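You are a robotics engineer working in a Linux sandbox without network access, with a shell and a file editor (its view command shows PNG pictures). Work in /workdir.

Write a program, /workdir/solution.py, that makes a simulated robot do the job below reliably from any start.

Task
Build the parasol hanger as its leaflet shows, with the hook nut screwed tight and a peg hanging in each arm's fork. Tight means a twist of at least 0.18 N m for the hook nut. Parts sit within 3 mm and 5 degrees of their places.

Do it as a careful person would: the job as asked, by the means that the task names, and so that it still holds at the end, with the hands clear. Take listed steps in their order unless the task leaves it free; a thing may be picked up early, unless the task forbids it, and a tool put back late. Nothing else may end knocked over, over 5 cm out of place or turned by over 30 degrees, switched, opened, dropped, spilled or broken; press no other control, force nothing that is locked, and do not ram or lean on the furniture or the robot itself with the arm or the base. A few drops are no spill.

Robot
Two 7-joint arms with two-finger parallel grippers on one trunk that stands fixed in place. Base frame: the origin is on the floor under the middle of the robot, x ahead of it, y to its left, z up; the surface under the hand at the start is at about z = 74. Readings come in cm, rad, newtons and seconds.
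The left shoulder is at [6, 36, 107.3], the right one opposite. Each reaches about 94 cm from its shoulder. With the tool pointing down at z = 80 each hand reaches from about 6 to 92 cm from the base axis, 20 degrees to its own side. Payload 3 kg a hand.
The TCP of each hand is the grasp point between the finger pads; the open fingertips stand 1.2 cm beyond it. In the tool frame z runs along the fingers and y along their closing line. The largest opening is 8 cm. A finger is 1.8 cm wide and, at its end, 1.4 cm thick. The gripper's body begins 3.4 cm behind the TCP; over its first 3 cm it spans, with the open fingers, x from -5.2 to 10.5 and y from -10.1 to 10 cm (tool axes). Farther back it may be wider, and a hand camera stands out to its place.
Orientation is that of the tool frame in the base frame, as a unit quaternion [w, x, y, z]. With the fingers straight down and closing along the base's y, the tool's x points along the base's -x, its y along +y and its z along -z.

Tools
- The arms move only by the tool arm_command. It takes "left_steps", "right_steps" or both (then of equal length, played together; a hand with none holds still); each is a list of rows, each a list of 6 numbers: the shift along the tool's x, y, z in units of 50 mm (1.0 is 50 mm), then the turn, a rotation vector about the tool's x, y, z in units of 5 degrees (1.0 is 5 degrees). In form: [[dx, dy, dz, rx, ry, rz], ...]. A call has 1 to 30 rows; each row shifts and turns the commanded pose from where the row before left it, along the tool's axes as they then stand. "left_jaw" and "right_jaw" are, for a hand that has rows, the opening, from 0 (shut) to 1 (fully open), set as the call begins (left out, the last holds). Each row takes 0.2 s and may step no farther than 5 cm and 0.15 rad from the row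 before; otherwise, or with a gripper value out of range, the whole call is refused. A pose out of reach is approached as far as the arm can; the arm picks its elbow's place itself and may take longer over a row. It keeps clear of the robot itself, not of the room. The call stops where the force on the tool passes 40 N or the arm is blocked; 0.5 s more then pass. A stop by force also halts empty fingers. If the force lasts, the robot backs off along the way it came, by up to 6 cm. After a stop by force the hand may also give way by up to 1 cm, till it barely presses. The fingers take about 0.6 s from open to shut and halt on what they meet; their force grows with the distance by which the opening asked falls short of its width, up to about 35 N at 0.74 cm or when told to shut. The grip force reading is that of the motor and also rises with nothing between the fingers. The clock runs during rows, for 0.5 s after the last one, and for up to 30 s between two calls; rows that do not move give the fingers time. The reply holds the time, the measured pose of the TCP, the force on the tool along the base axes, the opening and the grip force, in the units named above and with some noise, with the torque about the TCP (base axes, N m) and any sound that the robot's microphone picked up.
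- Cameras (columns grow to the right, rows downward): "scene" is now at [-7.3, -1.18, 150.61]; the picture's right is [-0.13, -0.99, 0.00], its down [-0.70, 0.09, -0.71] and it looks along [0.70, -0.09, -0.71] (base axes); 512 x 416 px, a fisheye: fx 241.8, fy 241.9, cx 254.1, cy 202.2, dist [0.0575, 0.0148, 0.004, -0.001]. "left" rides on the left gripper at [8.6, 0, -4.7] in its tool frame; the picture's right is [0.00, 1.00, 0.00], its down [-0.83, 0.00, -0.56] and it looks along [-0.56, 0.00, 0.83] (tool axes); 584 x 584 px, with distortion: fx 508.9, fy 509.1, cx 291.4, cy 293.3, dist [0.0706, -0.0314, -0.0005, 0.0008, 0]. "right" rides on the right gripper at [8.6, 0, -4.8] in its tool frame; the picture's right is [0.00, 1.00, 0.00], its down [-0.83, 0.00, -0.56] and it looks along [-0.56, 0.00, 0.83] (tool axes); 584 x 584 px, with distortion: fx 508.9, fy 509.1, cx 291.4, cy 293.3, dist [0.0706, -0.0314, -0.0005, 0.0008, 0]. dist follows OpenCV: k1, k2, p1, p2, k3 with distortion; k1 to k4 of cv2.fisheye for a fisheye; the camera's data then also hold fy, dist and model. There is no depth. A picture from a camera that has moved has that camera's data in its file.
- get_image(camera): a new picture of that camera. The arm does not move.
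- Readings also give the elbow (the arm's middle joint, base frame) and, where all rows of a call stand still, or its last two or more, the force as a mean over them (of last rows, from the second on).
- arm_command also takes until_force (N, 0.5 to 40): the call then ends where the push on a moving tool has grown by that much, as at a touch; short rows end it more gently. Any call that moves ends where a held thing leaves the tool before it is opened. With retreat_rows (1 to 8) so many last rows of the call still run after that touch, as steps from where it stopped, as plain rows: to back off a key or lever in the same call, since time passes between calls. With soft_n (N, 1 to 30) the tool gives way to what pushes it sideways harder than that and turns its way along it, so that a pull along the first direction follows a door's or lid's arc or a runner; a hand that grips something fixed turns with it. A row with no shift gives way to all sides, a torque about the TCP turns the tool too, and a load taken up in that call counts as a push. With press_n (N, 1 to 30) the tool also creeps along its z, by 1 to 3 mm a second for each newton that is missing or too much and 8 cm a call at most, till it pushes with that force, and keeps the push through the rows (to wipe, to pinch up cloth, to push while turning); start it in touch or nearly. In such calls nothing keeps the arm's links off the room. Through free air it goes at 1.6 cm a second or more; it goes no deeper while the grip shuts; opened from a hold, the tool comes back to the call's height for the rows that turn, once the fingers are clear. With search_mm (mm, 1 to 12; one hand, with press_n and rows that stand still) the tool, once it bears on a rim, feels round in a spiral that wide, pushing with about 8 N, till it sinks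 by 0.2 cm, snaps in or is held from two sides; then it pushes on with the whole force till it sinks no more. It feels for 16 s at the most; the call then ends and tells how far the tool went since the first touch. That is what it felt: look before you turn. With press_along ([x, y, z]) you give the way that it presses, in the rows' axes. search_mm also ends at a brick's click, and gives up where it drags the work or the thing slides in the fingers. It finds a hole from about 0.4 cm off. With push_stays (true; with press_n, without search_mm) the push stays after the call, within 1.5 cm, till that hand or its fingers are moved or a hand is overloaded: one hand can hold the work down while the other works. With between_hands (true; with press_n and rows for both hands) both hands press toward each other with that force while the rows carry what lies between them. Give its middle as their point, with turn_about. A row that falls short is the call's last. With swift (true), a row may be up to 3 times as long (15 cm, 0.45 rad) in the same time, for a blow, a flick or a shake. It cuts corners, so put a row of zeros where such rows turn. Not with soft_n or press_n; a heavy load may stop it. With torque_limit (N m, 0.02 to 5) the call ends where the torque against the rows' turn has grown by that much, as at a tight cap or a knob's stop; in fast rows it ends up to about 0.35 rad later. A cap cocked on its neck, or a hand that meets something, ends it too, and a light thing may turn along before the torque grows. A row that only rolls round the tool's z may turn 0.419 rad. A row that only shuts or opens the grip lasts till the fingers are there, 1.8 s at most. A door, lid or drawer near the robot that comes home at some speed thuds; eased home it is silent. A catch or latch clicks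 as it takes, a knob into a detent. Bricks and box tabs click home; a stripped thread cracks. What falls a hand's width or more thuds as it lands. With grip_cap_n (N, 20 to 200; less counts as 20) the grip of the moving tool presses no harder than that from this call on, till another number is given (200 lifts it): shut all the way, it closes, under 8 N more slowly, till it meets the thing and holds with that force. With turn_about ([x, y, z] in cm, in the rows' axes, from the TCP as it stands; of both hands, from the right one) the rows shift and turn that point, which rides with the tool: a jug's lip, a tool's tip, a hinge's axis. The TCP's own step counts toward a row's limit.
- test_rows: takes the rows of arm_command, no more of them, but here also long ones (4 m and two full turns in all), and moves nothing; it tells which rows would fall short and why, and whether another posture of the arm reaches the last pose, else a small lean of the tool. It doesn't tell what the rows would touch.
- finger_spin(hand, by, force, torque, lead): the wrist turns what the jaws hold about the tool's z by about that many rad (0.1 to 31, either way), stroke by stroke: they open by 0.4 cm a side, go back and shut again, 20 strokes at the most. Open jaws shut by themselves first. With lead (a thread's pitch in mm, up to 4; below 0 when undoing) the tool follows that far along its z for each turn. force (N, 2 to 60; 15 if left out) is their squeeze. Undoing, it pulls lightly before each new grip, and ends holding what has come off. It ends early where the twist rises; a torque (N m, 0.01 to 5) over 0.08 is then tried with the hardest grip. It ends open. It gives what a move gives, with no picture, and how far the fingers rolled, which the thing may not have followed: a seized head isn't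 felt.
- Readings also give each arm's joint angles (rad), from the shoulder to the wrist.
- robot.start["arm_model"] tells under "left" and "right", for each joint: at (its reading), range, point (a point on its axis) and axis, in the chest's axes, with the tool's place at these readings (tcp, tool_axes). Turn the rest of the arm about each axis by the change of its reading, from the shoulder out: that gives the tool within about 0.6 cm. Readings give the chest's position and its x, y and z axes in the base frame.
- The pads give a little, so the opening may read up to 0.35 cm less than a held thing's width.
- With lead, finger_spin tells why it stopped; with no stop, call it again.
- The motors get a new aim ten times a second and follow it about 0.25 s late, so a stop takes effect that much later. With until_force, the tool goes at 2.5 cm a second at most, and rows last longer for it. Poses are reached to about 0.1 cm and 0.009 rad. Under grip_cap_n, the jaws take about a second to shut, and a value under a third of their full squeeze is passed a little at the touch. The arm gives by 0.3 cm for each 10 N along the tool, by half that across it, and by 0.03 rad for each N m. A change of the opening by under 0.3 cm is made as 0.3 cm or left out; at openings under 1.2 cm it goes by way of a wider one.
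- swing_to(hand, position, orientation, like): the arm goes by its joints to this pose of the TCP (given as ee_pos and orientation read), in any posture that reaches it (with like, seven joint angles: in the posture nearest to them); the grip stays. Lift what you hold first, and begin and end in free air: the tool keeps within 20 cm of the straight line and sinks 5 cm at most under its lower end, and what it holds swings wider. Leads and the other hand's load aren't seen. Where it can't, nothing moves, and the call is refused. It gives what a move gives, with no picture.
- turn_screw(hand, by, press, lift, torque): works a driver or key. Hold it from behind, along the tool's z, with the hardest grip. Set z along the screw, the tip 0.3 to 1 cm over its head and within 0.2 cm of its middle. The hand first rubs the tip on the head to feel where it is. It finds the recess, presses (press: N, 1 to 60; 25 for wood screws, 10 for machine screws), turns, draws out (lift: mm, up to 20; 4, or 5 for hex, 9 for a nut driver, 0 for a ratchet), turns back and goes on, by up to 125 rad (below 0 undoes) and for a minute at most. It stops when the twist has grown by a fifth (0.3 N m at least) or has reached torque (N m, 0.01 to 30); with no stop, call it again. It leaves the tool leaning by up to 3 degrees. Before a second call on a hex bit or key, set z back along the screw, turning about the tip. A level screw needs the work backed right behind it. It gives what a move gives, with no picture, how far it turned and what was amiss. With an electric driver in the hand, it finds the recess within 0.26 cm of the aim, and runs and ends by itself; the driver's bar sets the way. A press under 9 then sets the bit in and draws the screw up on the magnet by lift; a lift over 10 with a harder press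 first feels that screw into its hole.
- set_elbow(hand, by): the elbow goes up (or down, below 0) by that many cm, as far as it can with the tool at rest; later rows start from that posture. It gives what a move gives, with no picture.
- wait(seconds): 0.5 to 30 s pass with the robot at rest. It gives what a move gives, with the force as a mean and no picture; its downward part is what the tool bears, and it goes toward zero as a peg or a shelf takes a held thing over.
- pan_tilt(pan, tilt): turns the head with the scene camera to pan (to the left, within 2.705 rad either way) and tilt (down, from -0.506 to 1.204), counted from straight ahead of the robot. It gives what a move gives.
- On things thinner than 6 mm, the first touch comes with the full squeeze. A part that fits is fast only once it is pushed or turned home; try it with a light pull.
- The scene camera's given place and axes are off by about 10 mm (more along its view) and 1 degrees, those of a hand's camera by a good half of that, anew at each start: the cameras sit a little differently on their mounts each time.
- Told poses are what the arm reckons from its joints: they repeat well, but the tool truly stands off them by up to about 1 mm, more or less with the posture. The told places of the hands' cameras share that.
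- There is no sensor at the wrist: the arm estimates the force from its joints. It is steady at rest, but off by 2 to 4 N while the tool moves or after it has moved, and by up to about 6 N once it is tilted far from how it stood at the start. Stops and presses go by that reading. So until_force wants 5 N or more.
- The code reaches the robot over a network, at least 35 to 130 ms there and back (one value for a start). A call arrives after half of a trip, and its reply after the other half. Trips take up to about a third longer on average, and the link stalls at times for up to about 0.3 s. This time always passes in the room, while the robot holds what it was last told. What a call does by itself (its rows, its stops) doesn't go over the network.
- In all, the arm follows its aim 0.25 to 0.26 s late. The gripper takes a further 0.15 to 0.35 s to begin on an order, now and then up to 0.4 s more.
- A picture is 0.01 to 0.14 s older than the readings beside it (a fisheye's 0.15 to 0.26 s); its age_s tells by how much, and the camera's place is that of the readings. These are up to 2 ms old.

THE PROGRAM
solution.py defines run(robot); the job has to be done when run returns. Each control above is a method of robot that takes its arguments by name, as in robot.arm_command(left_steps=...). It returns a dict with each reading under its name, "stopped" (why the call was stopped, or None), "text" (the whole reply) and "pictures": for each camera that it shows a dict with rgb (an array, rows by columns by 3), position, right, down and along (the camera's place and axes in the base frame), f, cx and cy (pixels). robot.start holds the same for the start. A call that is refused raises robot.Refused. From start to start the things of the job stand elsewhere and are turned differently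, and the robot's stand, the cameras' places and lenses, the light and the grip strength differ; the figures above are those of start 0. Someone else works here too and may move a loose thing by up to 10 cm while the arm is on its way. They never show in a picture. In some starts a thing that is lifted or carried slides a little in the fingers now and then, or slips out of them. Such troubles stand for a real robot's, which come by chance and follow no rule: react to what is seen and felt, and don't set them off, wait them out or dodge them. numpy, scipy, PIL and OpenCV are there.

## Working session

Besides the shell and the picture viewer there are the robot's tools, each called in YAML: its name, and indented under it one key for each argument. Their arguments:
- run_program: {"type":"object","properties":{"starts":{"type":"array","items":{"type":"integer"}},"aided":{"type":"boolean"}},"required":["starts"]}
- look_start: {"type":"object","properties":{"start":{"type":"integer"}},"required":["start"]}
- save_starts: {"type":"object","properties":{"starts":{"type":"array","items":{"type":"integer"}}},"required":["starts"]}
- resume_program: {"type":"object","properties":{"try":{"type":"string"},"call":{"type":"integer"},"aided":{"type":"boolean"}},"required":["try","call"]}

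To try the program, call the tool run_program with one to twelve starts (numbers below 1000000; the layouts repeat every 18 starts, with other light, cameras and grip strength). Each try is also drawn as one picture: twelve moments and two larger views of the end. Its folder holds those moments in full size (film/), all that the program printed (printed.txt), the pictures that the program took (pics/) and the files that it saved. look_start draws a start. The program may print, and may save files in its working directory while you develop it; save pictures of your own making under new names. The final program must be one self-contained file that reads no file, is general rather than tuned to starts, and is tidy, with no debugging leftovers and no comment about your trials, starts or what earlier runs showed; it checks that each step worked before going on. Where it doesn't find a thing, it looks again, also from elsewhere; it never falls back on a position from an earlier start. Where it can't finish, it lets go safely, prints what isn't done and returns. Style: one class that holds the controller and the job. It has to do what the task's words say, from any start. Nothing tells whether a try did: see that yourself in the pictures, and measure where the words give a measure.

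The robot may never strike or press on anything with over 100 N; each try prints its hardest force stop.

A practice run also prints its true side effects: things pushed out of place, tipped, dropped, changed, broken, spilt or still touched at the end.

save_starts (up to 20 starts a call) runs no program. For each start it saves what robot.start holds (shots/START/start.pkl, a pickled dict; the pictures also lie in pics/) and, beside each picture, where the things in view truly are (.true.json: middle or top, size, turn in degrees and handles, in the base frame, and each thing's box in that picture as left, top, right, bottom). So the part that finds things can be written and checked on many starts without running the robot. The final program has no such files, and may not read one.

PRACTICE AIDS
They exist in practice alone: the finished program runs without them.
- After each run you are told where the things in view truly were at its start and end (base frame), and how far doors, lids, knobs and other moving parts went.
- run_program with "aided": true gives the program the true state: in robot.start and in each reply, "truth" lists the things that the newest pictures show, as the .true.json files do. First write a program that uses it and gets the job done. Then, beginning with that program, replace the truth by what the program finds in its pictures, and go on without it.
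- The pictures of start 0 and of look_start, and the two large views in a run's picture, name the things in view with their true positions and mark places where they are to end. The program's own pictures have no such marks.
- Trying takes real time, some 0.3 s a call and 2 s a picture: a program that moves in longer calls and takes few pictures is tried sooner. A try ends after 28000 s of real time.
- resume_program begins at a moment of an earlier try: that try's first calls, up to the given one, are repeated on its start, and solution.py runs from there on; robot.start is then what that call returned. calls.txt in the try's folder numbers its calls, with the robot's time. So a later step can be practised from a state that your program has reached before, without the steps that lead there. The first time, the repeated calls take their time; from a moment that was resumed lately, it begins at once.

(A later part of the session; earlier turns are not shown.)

run_program:
  starts: [200,201,202,203,204,205,206,207]
  aided: false

```text
start 200: the program ran to its end; ended at 3030 s after 1503 calls; force stops 0; side effects: none; picture: runs/031_start200/film.png
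truly, at the start (base frame, cm): parasol post middle [74.3, 32.9, 83.9], turned 103.0 degrees; parasol hub middle [84.2, 28.6, 75.2], turned -103.0 degrees; locking disc middle [73.4, 16.9, 74.4], turned -179.0 degrees; parasol arm middle [39.0, 22.2, 75.1], turned 13.0 degrees; hanging peg middle [73.5, -15.7, 78.6], turned -97.0 degrees; parasol arm middle [38.8, 7.1, 75.1], turned 150.0 degrees; hanging peg middle [73.1, -19.9, 78.6], turned -97.0 degrees; parasol arm middle [75.8, 8.5, 74.7], turned -113.0 degrees; hanging peg middle [72.6, -24.1, 78.6], turned -97.0 degrees; parasol arm middle [62.1, 31.2, 75.1], turned -79.0 degrees; hanging peg middle [72.1, -28.2, 78.6], turned -97.0 degrees; parasol arm middle [38.7, -1.3, 75.1], turned -7.0 degrees; hanging peg middle [77.9, -16.2, 78.6], turned -97.0 degrees; parasol arm middle [40.3, -25.5, 74.7], turned -114.0 degrees; hanging peg middle [77.4, -20.4, 78.6], turned -97.0 degrees; parasol arm middle [54.1, -24.0, 75.9], turned -84.0 degrees
truly, at the end (base frame, cm): parasol post middle [61.0, 1.0, 84.3], turned 180.0 degrees; parasol hub middle [61.0, 1.0, 90.2], turned -93.0 degrees; locking disc middle [61.0, 0.9, 91.8], turned -25.0 degrees; parasol arm middle [61.5, 9.5, 90.5], turned 87.0 degrees; hanging peg middle [70.5, -9.7, 88.9], turned -49.0 degrees; parasol arm middle [60.5, -7.6, 90.5], turned -94.0 degrees; hanging peg middle [51.7, 11.6, 88.9], turned 132.0 degrees; parasol arm middle [54.6, -4.7, 90.5], turned -139.0 degrees; hanging peg middle [61.8, 15.2, 88.9], turned 86.0 degrees; parasol arm middle [66.7, -5.4, 90.5], turned -48.0 degrees; hanging peg middle [46.7, 1.8, 88.9], turned 177.0 degrees; parasol arm middle [67.4, 6.7, 90.5], turned 42.0 degrees; hanging peg middle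 [75.3, 0.5, 88.9], turned 177.0 degrees; parasol arm middle [52.5, 1.5, 90.5], turned 177.0 degrees; hanging peg middle [71.7, 10.6, 88.9], turned -138.0 degrees; parasol arm middle [69.6, 0.6, 90.5], turned -2.0 degrees
Mishap: the arm slipped out of the left hand
Mishap: the arm needs another grip than was planned
Mishap: the arm needs another grip than was planned
Mishap: the arm needs another grip than was planned
Mishap: the arm needs another grip than was planned
Mishap: the arm cannot be taken where it seems to lie
Mishap: the arm was missed by the fingers
Mishap: the arm cannot be taken where it seems to lie
Mishap: the arm was missed by the fingers
Mishap: the arm slipped out of the right hand
Mishap: the arm needs another grip than was planned
Mishap: the arm is held so that it cannot be put in
Mishap: the arm did not stay where it was put
Mishap: the arm slipped out of the left hand

start 201: the program ran to its end; ended at 2162 s after 1085 calls; force stops 0; side effects: none; picture: runs/031_start201/film.png
truly, at the start (base frame, cm): parasol post middle [73.6, 37.1, 83.1], turned -153.0 degrees; parasol hub middle [50.3, 14.2, 75.2], turned -150.0 degrees; locking disc middle [85.1, -0.5, 74.4], turned -133.0 degrees; parasol arm middle [88.0, 3.9, 75.1], turned -74.0 degrees; hanging peg middle [77.0, -21.4, 78.6], turned -89.0 degrees; parasol arm middle [90.3, 25.8, 75.1], turned 105.0 degrees; hanging peg middle [77.0, -25.6, 78.6], turned -89.0 degrees; parasol arm middle [66.6, 8.5, 75.1], turned 172.0 degrees; hanging peg middle [77.1, -29.8, 78.6], turned -89.0 degrees; parasol arm middle [79.7, 17.6, 75.1], turned -150.0 degrees; hanging peg middle [77.1, -34.0, 78.6], turned -89.0 degrees; parasol arm middle [70.4, -37.3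, 75.9], turned -105.0 degrees; hanging peg middle [81.4, -21.4, 78.6], turned -89.0 degrees; parasol arm middle [62.9, -32.1, 75.9], turned -89.0 degrees; hanging peg middle [81.4, -25.6, 78.6], turned -89.0 degrees; parasol arm middle [48.0, 0.7, 75.1], turned 20.0 degrees
truly, at the end (base frame, cm): parasol post middle [71.0, -4.0, 84.3], turned 179.0 degrees; parasol hub middle [71.0, -4.0, 90.2], turned -2.0 degrees; locking disc middle [71.1, -4.0, 91.8], turned -142.0 degrees; parasol arm middle [65.2, 2.3, 90.5], turned 132.0 degrees; hanging peg middle [85.3, -4.5, 88.9], turned 178.0 degrees; parasol arm middle [71.4, 4.6, 90.5], turned 88.0 degrees; hanging peg middle [60.5, -13.6, 88.9], turned -137.0 degrees; parasol arm middle [76.9, -10.3, 90.5], turned -47.0 degrees; hanging peg middle [70.6, -18.3, 88.9], turned -92.0 degrees; parasol arm middle [79.6, -4.3, 90.5], turned -2.0 degrees; hanging peg middle [56.8, -3.4, 88.9], turned 178.0 degrees; parasol arm middle [70.8, -12.6, 90.5], turned -92.0 degrees; hanging peg middle [81.5, 5.7, 88.9], turned 42.0 degrees; parasol arm middle [77.3, 1.8, 90.5], turned 43.0 degrees; hanging peg middle [71.5, 10.3, 88.9], turned -92.0 degrees; parasol arm middle [64.7, -9.8, 90.5], turned -137.0 degrees
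Mishap: the arm needs another grip than was planned
Mishap: the arm was missed by the fingers
Mishap: the arm needs another grip than was planned
Mishap: the arm is not where it was

start 202: the program ran to its end; ended at 2739 s after 1328 calls; force stops 0; side effects: none; picture: runs/031_start202/film.png
truly, at the start (base frame, cm): parasol post middle [77.9, 33.7, 83.1], turned 132.0 degrees; parasol hub middle [70.5, 24.7, 75.2], turned -114.0 degrees; locking disc middle [76.8, 1.0, 74.4], turned -95.0 degrees; parasol arm middle [55.7, 18.8, 75.1], turned 21.0 degrees; hanging peg middle [79.0, -32.5, 78.6], turned -82.0 degrees; parasol arm middle [79.8, 7.4, 75.4], turned 70.0 degrees; hanging peg middle [79.6, -36.6, 78.6], turned -82.0 degrees; parasol arm middle [82.0, -3.0, 75.1], turned -8.0 degrees; hanging peg middle [80.1, -40.8, 78.6], turned -82.0 degrees; parasol arm middle [43.1, -2.8, 75.1], turned 54.0 degrees; hanging peg middle [80.7, -44.9, 78.6], turned -82.0 degrees; parasol arm middle [90.8, -54.9, 75.1], turned 22.0 degrees; hanging peg middle [83.3, -31.9, 78.6], turned -82.0 degrees; parasol arm middle [70.0, -25.7, 75.1], turned 10.0 degrees; hanging peg middle [83.9, -36.0, 78.6], turned -82.0 degrees; parasol arm middle [47.4, -17.7, 75.1], turned -131.0 degrees
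truly, at the end (base frame, cm): parasol post middle [71.0, -14.0, 84.3], turned 90.0 degrees; parasol hub middle [70.5, 24.7, 75.2], turned -114.0 degrees; locking disc middle [36.2, 11.1, 74.4], turned -64.0 degrees; parasol arm middle [55.7, 18.8, 75.1], turned 21.0 degrees; hanging peg middle [79.0, -32.5, 78.6], turned -82.0 degrees; parasol arm middle [47.0, 11.0, 75.1], turned 135.0 degrees; hanging peg middle [79.6, -36.6, 78.6], turned -82.0 degrees; parasol arm middle [38.8, 3.0, 75.1], turned 45.0 degrees; hanging peg middle [80.1, -40.8, 78.6], turned -82.0 degrees; parasol arm middle [43.1, -2.8, 75.1], turned 54.0 degrees; hanging peg middle [80.7, -44.9, 78.6], turned -82.0 degrees; parasol arm middle [90.8, -54.9, 75.1], turned 22.0 degrees; hanging peg middle [83.3, -31.9, 78.6], turned -82.0 degrees; parasol arm middle [41.7, -13.2, 75.1], turned 45.0 degrees; hanging peg middle [83.9, -36.0, 78.6], turned -82.0 degrees; parasol arm middle [47.4, -17.7, 75.1], turned -131.0 degrees
Mishap: the disc is slipping in the right hand
Mishap: the disc slipped out of the right hand
Mishap: the post slipped out of the left hand
Not done: 0 of 1 of the part 'post' known to be home
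Not done: 0 of 1 of the part 'hub' known to be home
Not done: 0 of 8 of the part 'arm' known to be home
Not done: 0 of 1 of the part 'disc' known to be home
Not done: 0 of 1 of the part 'nut' known to be home
Not done: 0 of 8 of the part 'peg' known to be home

start 203: the program ran to its end; ended at 2021 s after 1002 calls; force stops 0; side effects: none; picture: runs/031_start203/film.png
truly, at the start (base frame, cm): parasol post middle [86.9, 26.3, 83.1], turned -11.0 degrees; parasol hub middle [49.0, 33.0, 75.2], turned 171.0 degrees; locking disc middle [69.6, 16.0, 74.4], turned -137.0 degrees; parasol arm middle [28.9, 11.2, 75.1], turned -134.0 degrees; hanging peg middle [71.5, -24.7, 78.6], turned -94.0 degrees; parasol arm middle [49.5, -2.6, 75.1], turned 84.0 degrees; hanging peg middle [71.2, -28.9, 78.6], turned -94.0 degrees; parasol arm middle [70.6, 9.3, 75.1], turned 2.0 degrees; hanging peg middle [70.9, -33.1, 78.6], turned -94.0 degrees; parasol arm middle [43.7, -7.5, 75.1], turned 81.0 degrees; hanging peg middle [70.7, -37.3, 78.6], turned -94.0 degrees; parasol arm middle [38.9, -37.3, 75.1], turned -137.0 degrees; hanging peg middle [75.8, -25.0, 78.6], turned -94.0 degrees; parasol arm middle [39.5, -20.8, 75.1], turned 24.0 degrees; hanging peg middle [75.6, -29.2, 78.6], turned -94.0 degrees; parasol arm middle [71.8, -5.5, 75.1], turned 90.0 degrees
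truly, at the end (base frame, cm): parasol post middle [61.0, -4.0, 84.3], turned 180.0 degrees; parasol hub middle [61.0, -4.1, 90.2], turned 90.0 degrees; locking disc middle [61.0, -4.1, 91.8], turned -138.0 degrees; parasol arm middle [52.4, -4.0, 90.5], turned 179.0 degrees; hanging peg middle [60.9, -18.3, 88.9], turned -91.0 degrees; parasol arm middle [61.0, -12.6, 90.5], turned -90.0 degrees; hanging peg middle [75.2, -4.1, 88.9], turned -1.0 degrees; parasol arm middle [54.9, -10.1, 90.5], turned -136.0 degrees; hanging peg middle [46.9, -3.9, 88.9], turned 180.0 degrees; parasol arm middle [55.0, 2.0, 90.5], turned 135.0 degrees; hanging peg middle [51.0, 6.0, 88.9], turned 135.0 degrees; parasol arm middle [61.0, 4.5, 90.5], turned 89.0 degrees; hanging peg middle [70.9, -14.2, 88.8], turned -46.0 degrees; parasol arm middle [69.6, -4.2, 90.5], turned -1.0 degrees; hanging peg middle [61.0, 10.0, 88.9], turned 90.0 degrees; parasol arm middle [67.0, -10.2, 90.5], turned -46.0 degrees
Mishap: the arm was missed by the fingers

start 204: the program ran to its end; ended at 1760 s after 918 calls; force stops 0; side effects: none; picture: runs/031_start204/film.png
truly, at the start (base frame, cm): parasol post middle [85.5, 23.8, 83.1], turned 62.0 degrees; parasol hub middle [71.0, 17.4, 75.2], turned -40.0 degrees; locking disc middle [56.0, 36.8, 74.4], turned -10.0 degrees; parasol arm middle [42.3, 16.0, 75.1], turned -17.0 degrees; hanging peg middle [65.3, -15.9, 78.6], turned -92.0 degrees; parasol arm middle [52.9, 31.2, 75.1], turned 3.0 degrees; hanging peg middle [65.2, -20.1, 78.6], turned -92.0 degrees; parasol arm middle [55.4, 20.2, 75.9], turned 87.0 degrees; hanging peg middle [65.1, -24.3, 78.6], turned -92.0 degrees; parasol arm middle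 [36.1, -1.7, 75.1], turned 41.0 degrees; hanging peg middle [65.0, -28.5, 78.6], turned -92.0 degrees; parasol arm middle [56.0, -33.6, 75.9], turned 105.0 degrees; hanging peg middle [69.7, -16.1, 78.6], turned -92.0 degrees; parasol arm middle [74.7, -48.7, 75.1], turned -64.0 degrees; hanging peg middle [69.6, -20.3, 78.6], turned -92.0 degrees; parasol arm middle [45.9, -11.1, 75.1], turned 98.0 degrees
truly, at the end (base frame, cm): parasol post middle [61.0, -4.0, 84.3], turned 180.0 degrees; parasol hub middle [61.0, -4.0, 90.2], turned -91.0 degrees; locking disc middle [61.0, -4.1, 91.8], turned -26.0 degrees; parasol arm middle [66.8, -10.4, 90.5], turned -48.0 degrees; hanging peg middle [71.5, 5.6, 88.9], turned 43.0 degrees; parasol arm middle [60.8, -12.6, 90.5], turned -92.0 degrees; hanging peg middle [61.4, 10.2, 88.9], turned 89.0 degrees; parasol arm middle [69.6, -4.3, 90.5], turned -2.0 degrees; hanging peg middle [50.9, -14.0, 88.9], turned -137.0 degrees; parasol arm middle [55.1, 2.2, 90.5], turned 134.0 degrees; hanging peg middle [46.8, -3.8, 88.9], turned 178.0 degrees; parasol arm middle [52.4, -3.9, 90.5], turned 179.0 degrees; hanging peg middle [51.1, 6.4, 88.9], turned 134.0 degrees; parasol arm middle [61.2, 4.5, 90.5], turned 89.0 degrees; hanging peg middle [70.5, -14.5, 88.9], turned 134.0 degrees; parasol arm middle [67.3, 1.8, 90.5], turned 42.0 degrees
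Mishap: the arm was missed by the fingers

start 205: the program ran to its end; ended at 2530 s after 1088 calls; force stops 0; side effects: pa arm8 is still touched; picture: runs/031_start205/film.png
truly, at the start (base frame, cm): parasol post middle [76.4, 18.7, 83.1], turned -77.0 degrees; parasol hub middle [55.3, 42.2, 75.2], turned 6.0 degrees; locking disc middle [84.2, 22.6, 74.4], turned -66.0 degrees; parasol arm middle [52.5, 5.2, 75.1], turned -100.0 degrees; hanging peg middle [72.7, -16.9, 78.6], turned -90.0 degrees; parasol arm middle [48.6, 26.3, 75.9], turned 68.0 degrees; hanging peg middle [72.7, -21.1, 78.6], turned -90.0 degrees; parasol arm middle [68.5, 13.0, 75.1], turned 176.0 degrees; hanging peg middle [72.8, -25.3, 78.6], turned -90.0 degrees; parasol arm middle [55.3, 23.6, 75.9], turned 68.0 degrees; hanging peg middle [72.8, -29.5, 78.6], turned -90.0 degrees; parasol arm middle [44.0, -26.3, 75.1], turned 59.0 degrees; hanging peg middle [77.1, -16.8, 78.6], turned -90.0 degrees; parasol arm middle [77.6, -37.1, 75.1], turned -172.0 degrees; hanging peg middle [77.1, -21.0, 78.6], turned -90.0 degrees; parasol arm middle [42.2, 5.8, 75.1], turned -77.0 degrees
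truly, at the end (base frame, cm): parasol post middle [65.9, 1.1, 84.3], turned -90.0 degrees; parasol hub middle [65.8, 1.1, 90.2], turned 178.0 degrees; locking disc middle [30.9, 11.0, 74.4], turned -175.0 degrees; parasol arm middle [59.5, -4.7, 90.4], turned -137.0 degrees; hanging peg middle [72.7, -16.9, 78.6], turned -90.0 degrees; parasol arm middle [60.0, 7.4, 90.2], turned 133.0 degrees; hanging peg middle [72.7, -21.1, 78.6], turned -90.0 degrees; hanging peg middle [72.8, -25.3, 78.6], turned -90.0 degrees; parasol arm middle [66.1, 9.7, 90.2], turned 88.0 degrees; hanging peg middle [72.8, -29.5, 78.6], turned -90.0 degrees; parasol arm middle [72.1, 7.0, 90.4], turned 43.0 degrees; hanging peg middle [38.6, -2.4, 77.8], turned 135.0 degrees; parasol arm middle [65.5, -7.5, 90.4], turned -92.0 degrees; hanging peg middle [77.1, -21.0, 78.6], turned -90.0 degrees; parasol arm middle [57.2, 1.5, 90.2], turned 178.0 degrees; hanging peg middle [77.2, -25.2, 78.6], turned -90.0 degrees
Mishap: the arm needs another grip than was planned
Mishap: the arm needs another grip than was planned
Mishap: the arm cannot be taken where it seems to lie
Mishap: the arm cannot be taken where it seems to lie
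Mishap: the arm cannot be taken where it seems to lie
Mishap: the arm cannot be taken where it seems to lie
Mishap: the arm cannot be taken where it seems to lie
Mishap: the arm cannot be taken where it seems to lie
Mishap: the arm cannot be taken where it seems to lie
Mishap: the arm cannot be taken where it seems to lie
Mishap: no clear route for the left hand
Mishap: no clear route for the left hand
Mishap: no clear route for the left hand
Mishap: no clear route for the left hand
Mishap: no clear route for the left hand
Mishap: no clear route for the left hand
Mishap: no clear route for the left hand
Mishap: no clear route for the left hand
Mishap: no clear route for the left hand
Mishap: no clear route for the left hand
Mishap: no clear route for the left hand
Mishap: no clear route for the left hand
Not done: 7 of 8 of the part 'arm' known to be home
Not done: 0 of 1 of the part 'disc' known to be home
Not done: 0 of 1 of the part 'nut' known to be home
Not done: 0 of 8 of the part 'peg' known to be home

start 206: the program ran to its end; ended at 1602 s after 835 calls; force stops 0; side effects: none; picture: runs/031_start206/film.png
truly, at the start (base frame, cm): parasol post middle [56.5, 41.2, 83.1], turned 116.0 degrees; parasol hub middle [77.2, 16.4, 75.2], turned -68.0 degrees; locking disc middle [45.9, 5.2, 74.4], turned -56.0 degrees; parasol arm middle [61.6, 14.0, 75.1], turned 4.0 degrees; hanging peg middle [70.9, -20.2, 78.6], turned -64.0 degrees; parasol arm middle [44.4, 22.8, 75.1], turned 55.0 degrees; hanging peg middle [72.8, -24.0, 78.6], turned -64.0 degrees; parasol arm middle [62.1, 27.0, 75.9], turned 98.0 degrees; hanging peg middle [74.6, -27.7, 78.6], turned -64.0 degrees; parasol arm middle [81.3, 41.8, 75.1], turned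 -2.0 degrees; hanging peg middle [76.4, -31.5, 78.6], turned -64.0 degrees; parasol arm middle [51.2, -12.6, 75.1], turned -8.0 degrees; hanging peg middle [74.9, -18.3, 78.6], turned -64.0 degrees; parasol arm middle [44.9, -4.4, 75.1], turned -161.0 degrees; hanging peg middle [76.7, -22.0, 78.6], turned -64.0 degrees; parasol arm middle [58.9, -37.3, 75.1], turned 36.0 degrees
truly, at the end (base frame, cm): parasol hub middle [66.0, 1.0, 90.2], turned 88.0 degrees; locking disc middle [66.0, 1.1, 91.8], turned -73.0 degrees; parasol arm middle [60.2, 7.4, 90.5], turned 132.0 degrees; hanging peg middle [56.5, 11.6, 88.9], turned 133.0 degrees; parasol arm middle [66.5, 9.6, 90.5], turned 87.0 degrees; hanging peg middle [55.4, -8.4, 88.9], turned -137.0 degrees; parasol arm middle [59.7, -4.7, 90.5], turned -138.0 degrees; hanging peg middle [76.5, 10.8, 88.9], turned -136.0 degrees; parasol arm middle [72.3, 6.9, 90.5], turned 43.0 degrees; hanging peg middle [75.8, -9.2, 88.9], turned 133.0 degrees; parasol arm middle [71.9, -5.2, 90.5], turned -47.0 degrees; hanging peg middle [51.8, 1.8, 88.9], turned 177.0 degrees; parasol arm middle [57.5, 1.5, 90.5], turned 177.0 degrees; hanging peg middle [65.4, -13.2, 88.9], turned -93.0 degrees; parasol arm middle [74.6, 0.7, 90.5], turned -2.0 degrees; hanging peg middle [80.3, 0.5, 88.9], turned -2.0 degrees
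Mishap: the arm needs another grip than was planned
Mishap: the arm needs another grip than was planned

start 207: the program ran to its end; ended at 3978 s after 1917 calls; force stops 0; side effects: none; picture: runs/031_start207/film.png
truly, at the start (base frame, cm): parasol post middle [80.7, 28.2, 83.1], turned -111.0 degrees; parasol hub middle [70.9, 23.6, 75.2], turned 33.0 degrees; locking disc middle [88.0, 37.7, 74.4], turned -145.0 degrees; parasol arm middle [60.6, 35.5, 75.9], turned 176.0 degrees; hanging peg middle [72.4, -9.5, 78.6], turned -80.0 degrees; parasol arm middle [61.4, 42.2, 75.1], turned -176.0 degrees; hanging peg middle [73.1, -13.6, 78.6], turned -80.0 degrees; parasol arm middle [80.4, 5.4, 75.1], turned -94.0 degrees; hanging peg middle [73.8, -17.8, 78.6], turned -80.0 degrees; parasol arm middle [36.2, 34.0, 75.1], turned 118.0 degrees; hanging peg middle [74.5, -21.9, 78.6], turned -80.0 degrees; parasol arm middle [52.8, -23.5, 75.9], turned -85.0 degrees; hanging peg middle [76.7, -8.7, 78.6], turned -80.0 degrees; parasol arm middle [44.4, 15.5, 75.1], turned 162.0 degrees; hanging peg middle [77.4, -12.9, 78.6], turned -80.0 degrees; parasol arm middle [76.6, 9.8, 75.1], turned -92.0 degrees
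truly, at the end (base frame, cm): parasol post middle [66.0, 6.1, 84.3], turned 0.0 degrees; parasol hub middle [66.0, 6.2, 90.2], turned 92.0 degrees; locking disc middle [30.7, 11.0, 74.4], turned 123.0 degrees; parasol arm middle [60.1, -0.1, 90.5], turned -133.0 degrees; hanging peg middle [72.4, -9.5, 78.6], turned -80.0 degrees; parasol arm middle [57.4, 5.9, 90.3], turned -178.0 degrees; hanging peg middle [73.1, -13.6, 78.6], turned -80.0 degrees; parasol arm middle [71.9, 12.4, 90.3], turned 47.0 degrees; hanging peg middle [73.8, -17.8, 78.6], turned -80.0 degrees; parasol arm middle [36.2, 34.0, 75.1], turned 118.0 degrees; hanging peg middle [74.5, -21.9, 78.6], turned -80.0 degrees; hanging peg middle [46.9, 30.2, 77.8], turned 90.0 degrees; parasol arm middle [72.3, 0.3, 90.5], turned -43.0 degrees; hanging peg middle [77.4, -12.9, 78.6], turned -80.0 degrees; parasol arm middle [65.8, 14.7, 90.2], turned 92.0 degrees; hanging peg middle [78.1, -17.0, 78.6], turned -80.0 degrees
Mishap: the arm slipped out of the right hand
Mishap: the arm slipped out of the left hand
Not done: 7 of 8 of the part 'arm' known to be home
Not done: 0 of 1 of the part 'disc' known to be home
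Not done: 0 of 1 of the part 'nut' known to be home
Not done: 0 of 8 of the part 'peg' known to be home
```

```bash
cd /workdir; for s in 202 205 207; do echo == $s; ls runs/031_start$s; ls runs/031_start$s/pics | wc -l; done; head -30 runs/031_start202/calls.txt | cut -c1-200; cat dev/wrap.py; cat dev/pics.py
```

```text
== 202
calls.txt
film
film.png
pics
printed.txt
solution.py
592
== 205
calls.txt
film
film.png
pics
printed.txt
solution.py
396
== 207
calls.txt
film
film.png
pics
printed.txt
solution.py
804
1 2.2 s wait
2 3.0 s arm_command
3 3.7 s arm_command
4 5.5 s swing_to
5 7.0 s swing_to
6 8.6 s swing_to
7 9.6 s wait
8 9.7 s get_image
9 12.7 s swing_to
10 15.6 s swing_to
11 16.6 s wait
12 16.6 s get_image
13 18.7 s swing_to
14 19.8 s wait
15 19.8 s get_image
16 21.8 s swing_to
17 23.7 s swing_to
18 24.7 s wait
19 24.8 s get_image
20 27.6 s swing_to
21 28.7 s wait
22 28.7 s get_image
23 31.3 s swing_to
24 32.9 s swing_to
25 34.5 s swing_to
26 36.1 s swing_to
27 37.1 s wait
28 37.2 s get_image
29 40.2 s swing_to
30 43.1 s swing_to


# ================= development wrapper (not part of the final program)
import pickle, time, base64, zlib, traceback, warnings
warnings.simplefilter('ignore')
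LOG = None
def log(*a):
    print(*a, file=LOG, flush=True)
def P(T):
    return '[%.2f %.2f %.2f|%.1f %.1f %.1f]' % (*T[:3, 3], *Rotation.from_matrix(T[:3, :3]).as_euler('xyz', True))
class Proxy:
    def __init__(s, r): s.r = r; s.start = r.start; s.Refused = r.Refused; s.n = CALL0; s.pic = 0; s.truth = {}; s.t = 0
    def __getattr__(s, name):
        def f(**k):
            try: r = getattr(s.r, name)(**k)
            except s.r.Refused as e: log('   REFUSED', name, e); raise
            s.n += 1
            for t in r.get('truth') or []: s.truth[t['name'], tuple(t['centre'])] = t
            if name == 'get_image': s.pic += 1; s.last = r; log('   #%d pic' % s.n, k['camera']); return r
            s.t = r['t']
            h = k.get('hand') or ('left' if 'left_steps' in k else 'right' if 'right_steps' in k else s.h); s.h = h
            o = {a: b for a, b in k.items() if a not in ('hand', 'position', 'orientation', 'like', 'seconds') and 'steps' not in a}
            n = len(k.get(h + '_steps', []))
            extra = [l for l in r['text'].split('\n') if not l.startswith(('t:', 'left_', 'right_', 'chest', 'head', 'truth', 'left joints', 'right joints'))]
            log('   #%d %.1f' % (s.n, r['t']), name[:5], h[0], n or '', o or '', r[h + '_ee_pos'], 'F', r[h + '_force'], 'Tz', r[h + '_ft_torque'][2], 'w', r[h + '_gripper_width'], r['stopped'] or '', __import__('re').sub(r'stops so far: \d+, the hardest at \d+ N', '', ' '.join(extra))[:260],
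                'dq %.2f' % np.abs(np.array(k['like']) - r[h + '_joint angles']).max() if 'like' in k else '')
            return r
        return f
def describe(x):
    if isinstance(x, np.ndarray) and x.shape == (4, 4): return P(x)
    if isinstance(x, Record):
        if hasattr(x, 'limb'): return x.name
        if hasattr(x, 'support'): return 'fit%s sup %.2f n%d sd %s' % (P(x.pose), x.support, x.count, np.round(np.sqrt(x.covariance.diagonal()) * [1, 1, 1, 57, 57, 57], 2))
        if hasattr(x, 'passing'): return 'plan(%s %s %s cost %.1f %s)' % (describe(x.thing), x.hand.name, P(x.grip.pose), x.cost, x.passing and (P(x.passing.grip.pose), P(x.passing.meeting)))
        if hasattr(x, 'lost'): return x.kind.name + P(x.pose)
        if hasattr(x, 'opening'): return 'grip' + P(x.pose)
        if hasattr(x, 'offset'): return 'seat' + P(x.parent.pose @ x.offset)
    if isinstance(x, tuple) and len(x) == 3 and np.isscalar(x[0]): return '%.2f %.2f %.1f' % x
    if isinstance(x, (list, tuple)): return '(%d)' % len(x)
    if isinstance(x, Record): return ''
    return str(x)[:50]
def traced(name):
    f = getattr(HangerBuilder, name)
    def g(self, *a, **k):
        t = time.process_time()
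        if name not in QUIET: log('>', name, *map(describe, a))
        th = a[0].held if name == 'measure_load' else a[0] if a else ''
        before, pose0 = describe(th), getattr(th, 'pose', None)
        r = f(self, *a, **k)
        if name in QUIET and name != 'look': log(' =', name, before, '->', describe(r), '%.1fs' % (time.process_time() - t))
        if name in ('measure', 'measure_load') and DUMP:
            FITS.append(dict(call=self.robot.n, kind=th.kind.name, before=pose0, pose=r.pose, support=r.support, spread=a[2] if name == 'measure' else None,
                             others=[(o.kind.name, o.pose) for o in self.things if o is not th and not o.lost], views=[a[1].serial], held=name != 'measure'))
        if name == 'take_stock': log('   STOCK table %.2f' % self.table, *[describe(t) + ('*' if t.seat else '') for t in self.things])
        if name == 'look' and DUMP:
            r.serial = len(VIEWS); p = self.robot.last['pictures'][a[0].name]
            VIEWS.append(dict(call=self.robot.n, hand=a[0].name, tool=r.tool, mount=a[0].mount, width=a[0].width, truth=self.robot.last.get('truth'), pic={**p, 'rgb': cv2.imencode('.png', p['rgb'])[1]}))
        return r
    setattr(HangerBuilder, name, g)
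FITS, VIEWS, DUMP, MISHAPS = [], [], True, []
QUIET = ('measure', 'measure_load', 'direct_plan', 'passing_plan', 'look', 'line_up', 'misplacement')
for _n in QUIET + ('calibrate', 'take_stock', 'put_aside', 'survey', 'grasp', 'release', 'insert', 'set_down', 'add', 'restage', 'tighten', 'settle', 'feel', 'hand_over', 'push_home', 'confirm', 'clear_way', 'inspect', 'drag'):
    if hasattr(HangerBuilder, _n): traced(_n)
def save_state(b):
    class Pk(pickle.Pickler):
        def persistent_id(s, o):
            return o.name if isinstance(o, Record) and hasattr(o, 'rests') else None
    with open('state_%d.pkl' % b.robot.n, 'wb') as f: Pk(f).dump({k: v for k, v in vars(b).items() if k not in ('robot', 'kinds')})
    log('CHECKPOINT', b.robot.n)
def load_state(b, data):
    import io
    class Up(pickle.Unpickler):
        def persistent_load(s, n): return b.kinds[n]
    vars(b).update(Up(io.BytesIO(data)).load())
def checkpointed(name):
    f = getattr(HangerBuilder, name)
    def g(self, *a, **k):
        save_state(self)
        if STOP and self.robot.t > STOP: raise KeyboardInterrupt
        return f(self, *a, **k)
    setattr(HangerBuilder, name, g)
checkpointed('work')
_print = print
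def print(*a, **k):
    if not k: log('!!!', *a); MISHAPS.append(a[0])
    else: _print(*a, **k)
    if not k and len(MISHAPS) > 5 and len(set(MISHAPS[-6:])) <= 2 and STOP: raise KeyboardInterrupt
def run(robot):
    global LOG
    LOG = open('log.txt', 'w'); t0 = time.time()
    try:
        if STATE:
            b = HangerBuilder.__new__(HangerBuilder); b.robot = Proxy(robot); b.kinds = make_kinds()
            load_state(b, zlib.decompress(base64.b64decode(STATE)))
            b.robot.h = 'left'
            b.used_spots = getattr(b, 'used_spots', []); b.cleared = getattr(b, 'cleared', 0); b.missed = getattr(b, 'missed', []); b.bumped = getattr(b, 'bumped', False)
            if not hasattr(b, 'off_holders'): b.off_holders = holder_distance(b.bare, b.table, b.things)
            b.read(b.robot.wait(seconds=0.5))
            RESUME(b)
        else:
            b = HangerBuilder(Proxy(robot)); b.robot.h = 'left'; MAIN(b)
    except BaseException:
        log(traceback.format_exc()); _print(traceback.format_exc().strip().split('\n')[-1][:150])
    log('END real %.0f cpu %.0f' % (time.time() - t0, time.process_time()))
    for t in b.things: log('  ', describe(t), t.seat is not None, t.lost, t.seat and t.seat.home)
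    pickle.dump(dict(fits=FITS, views=VIEWS), open('dump.pkl', 'wb'))
def MAIN(b): b.build()
def RESUME(b): b.build()
"""pics.py RUN CALL... : the look pictures at these calls, upright"""
exec(open('/workdir/dev/util.py').read()); import os
d=dump_of(sys.argv[1]); ims=[]
for v in d['views']:
    if str(v['call']) in sys.argv[2:]:
        im=np.ascontiguousarray(cv2.imdecode(v['pic']['rgb'],1)[::-1,::-1,::-1]); im=cv2.resize(im,(int(os.environ.get('S',450)),)*2,interpolation=cv2.INTER_AREA)
        cv2.putText(im,str(v['call']),(5,20),0,.6,(0,255,255),2); ims.append(im)
sheet(ims,'/workdir/v/a.png',min(len(ims),int(os.environ.get('C',4))))
```

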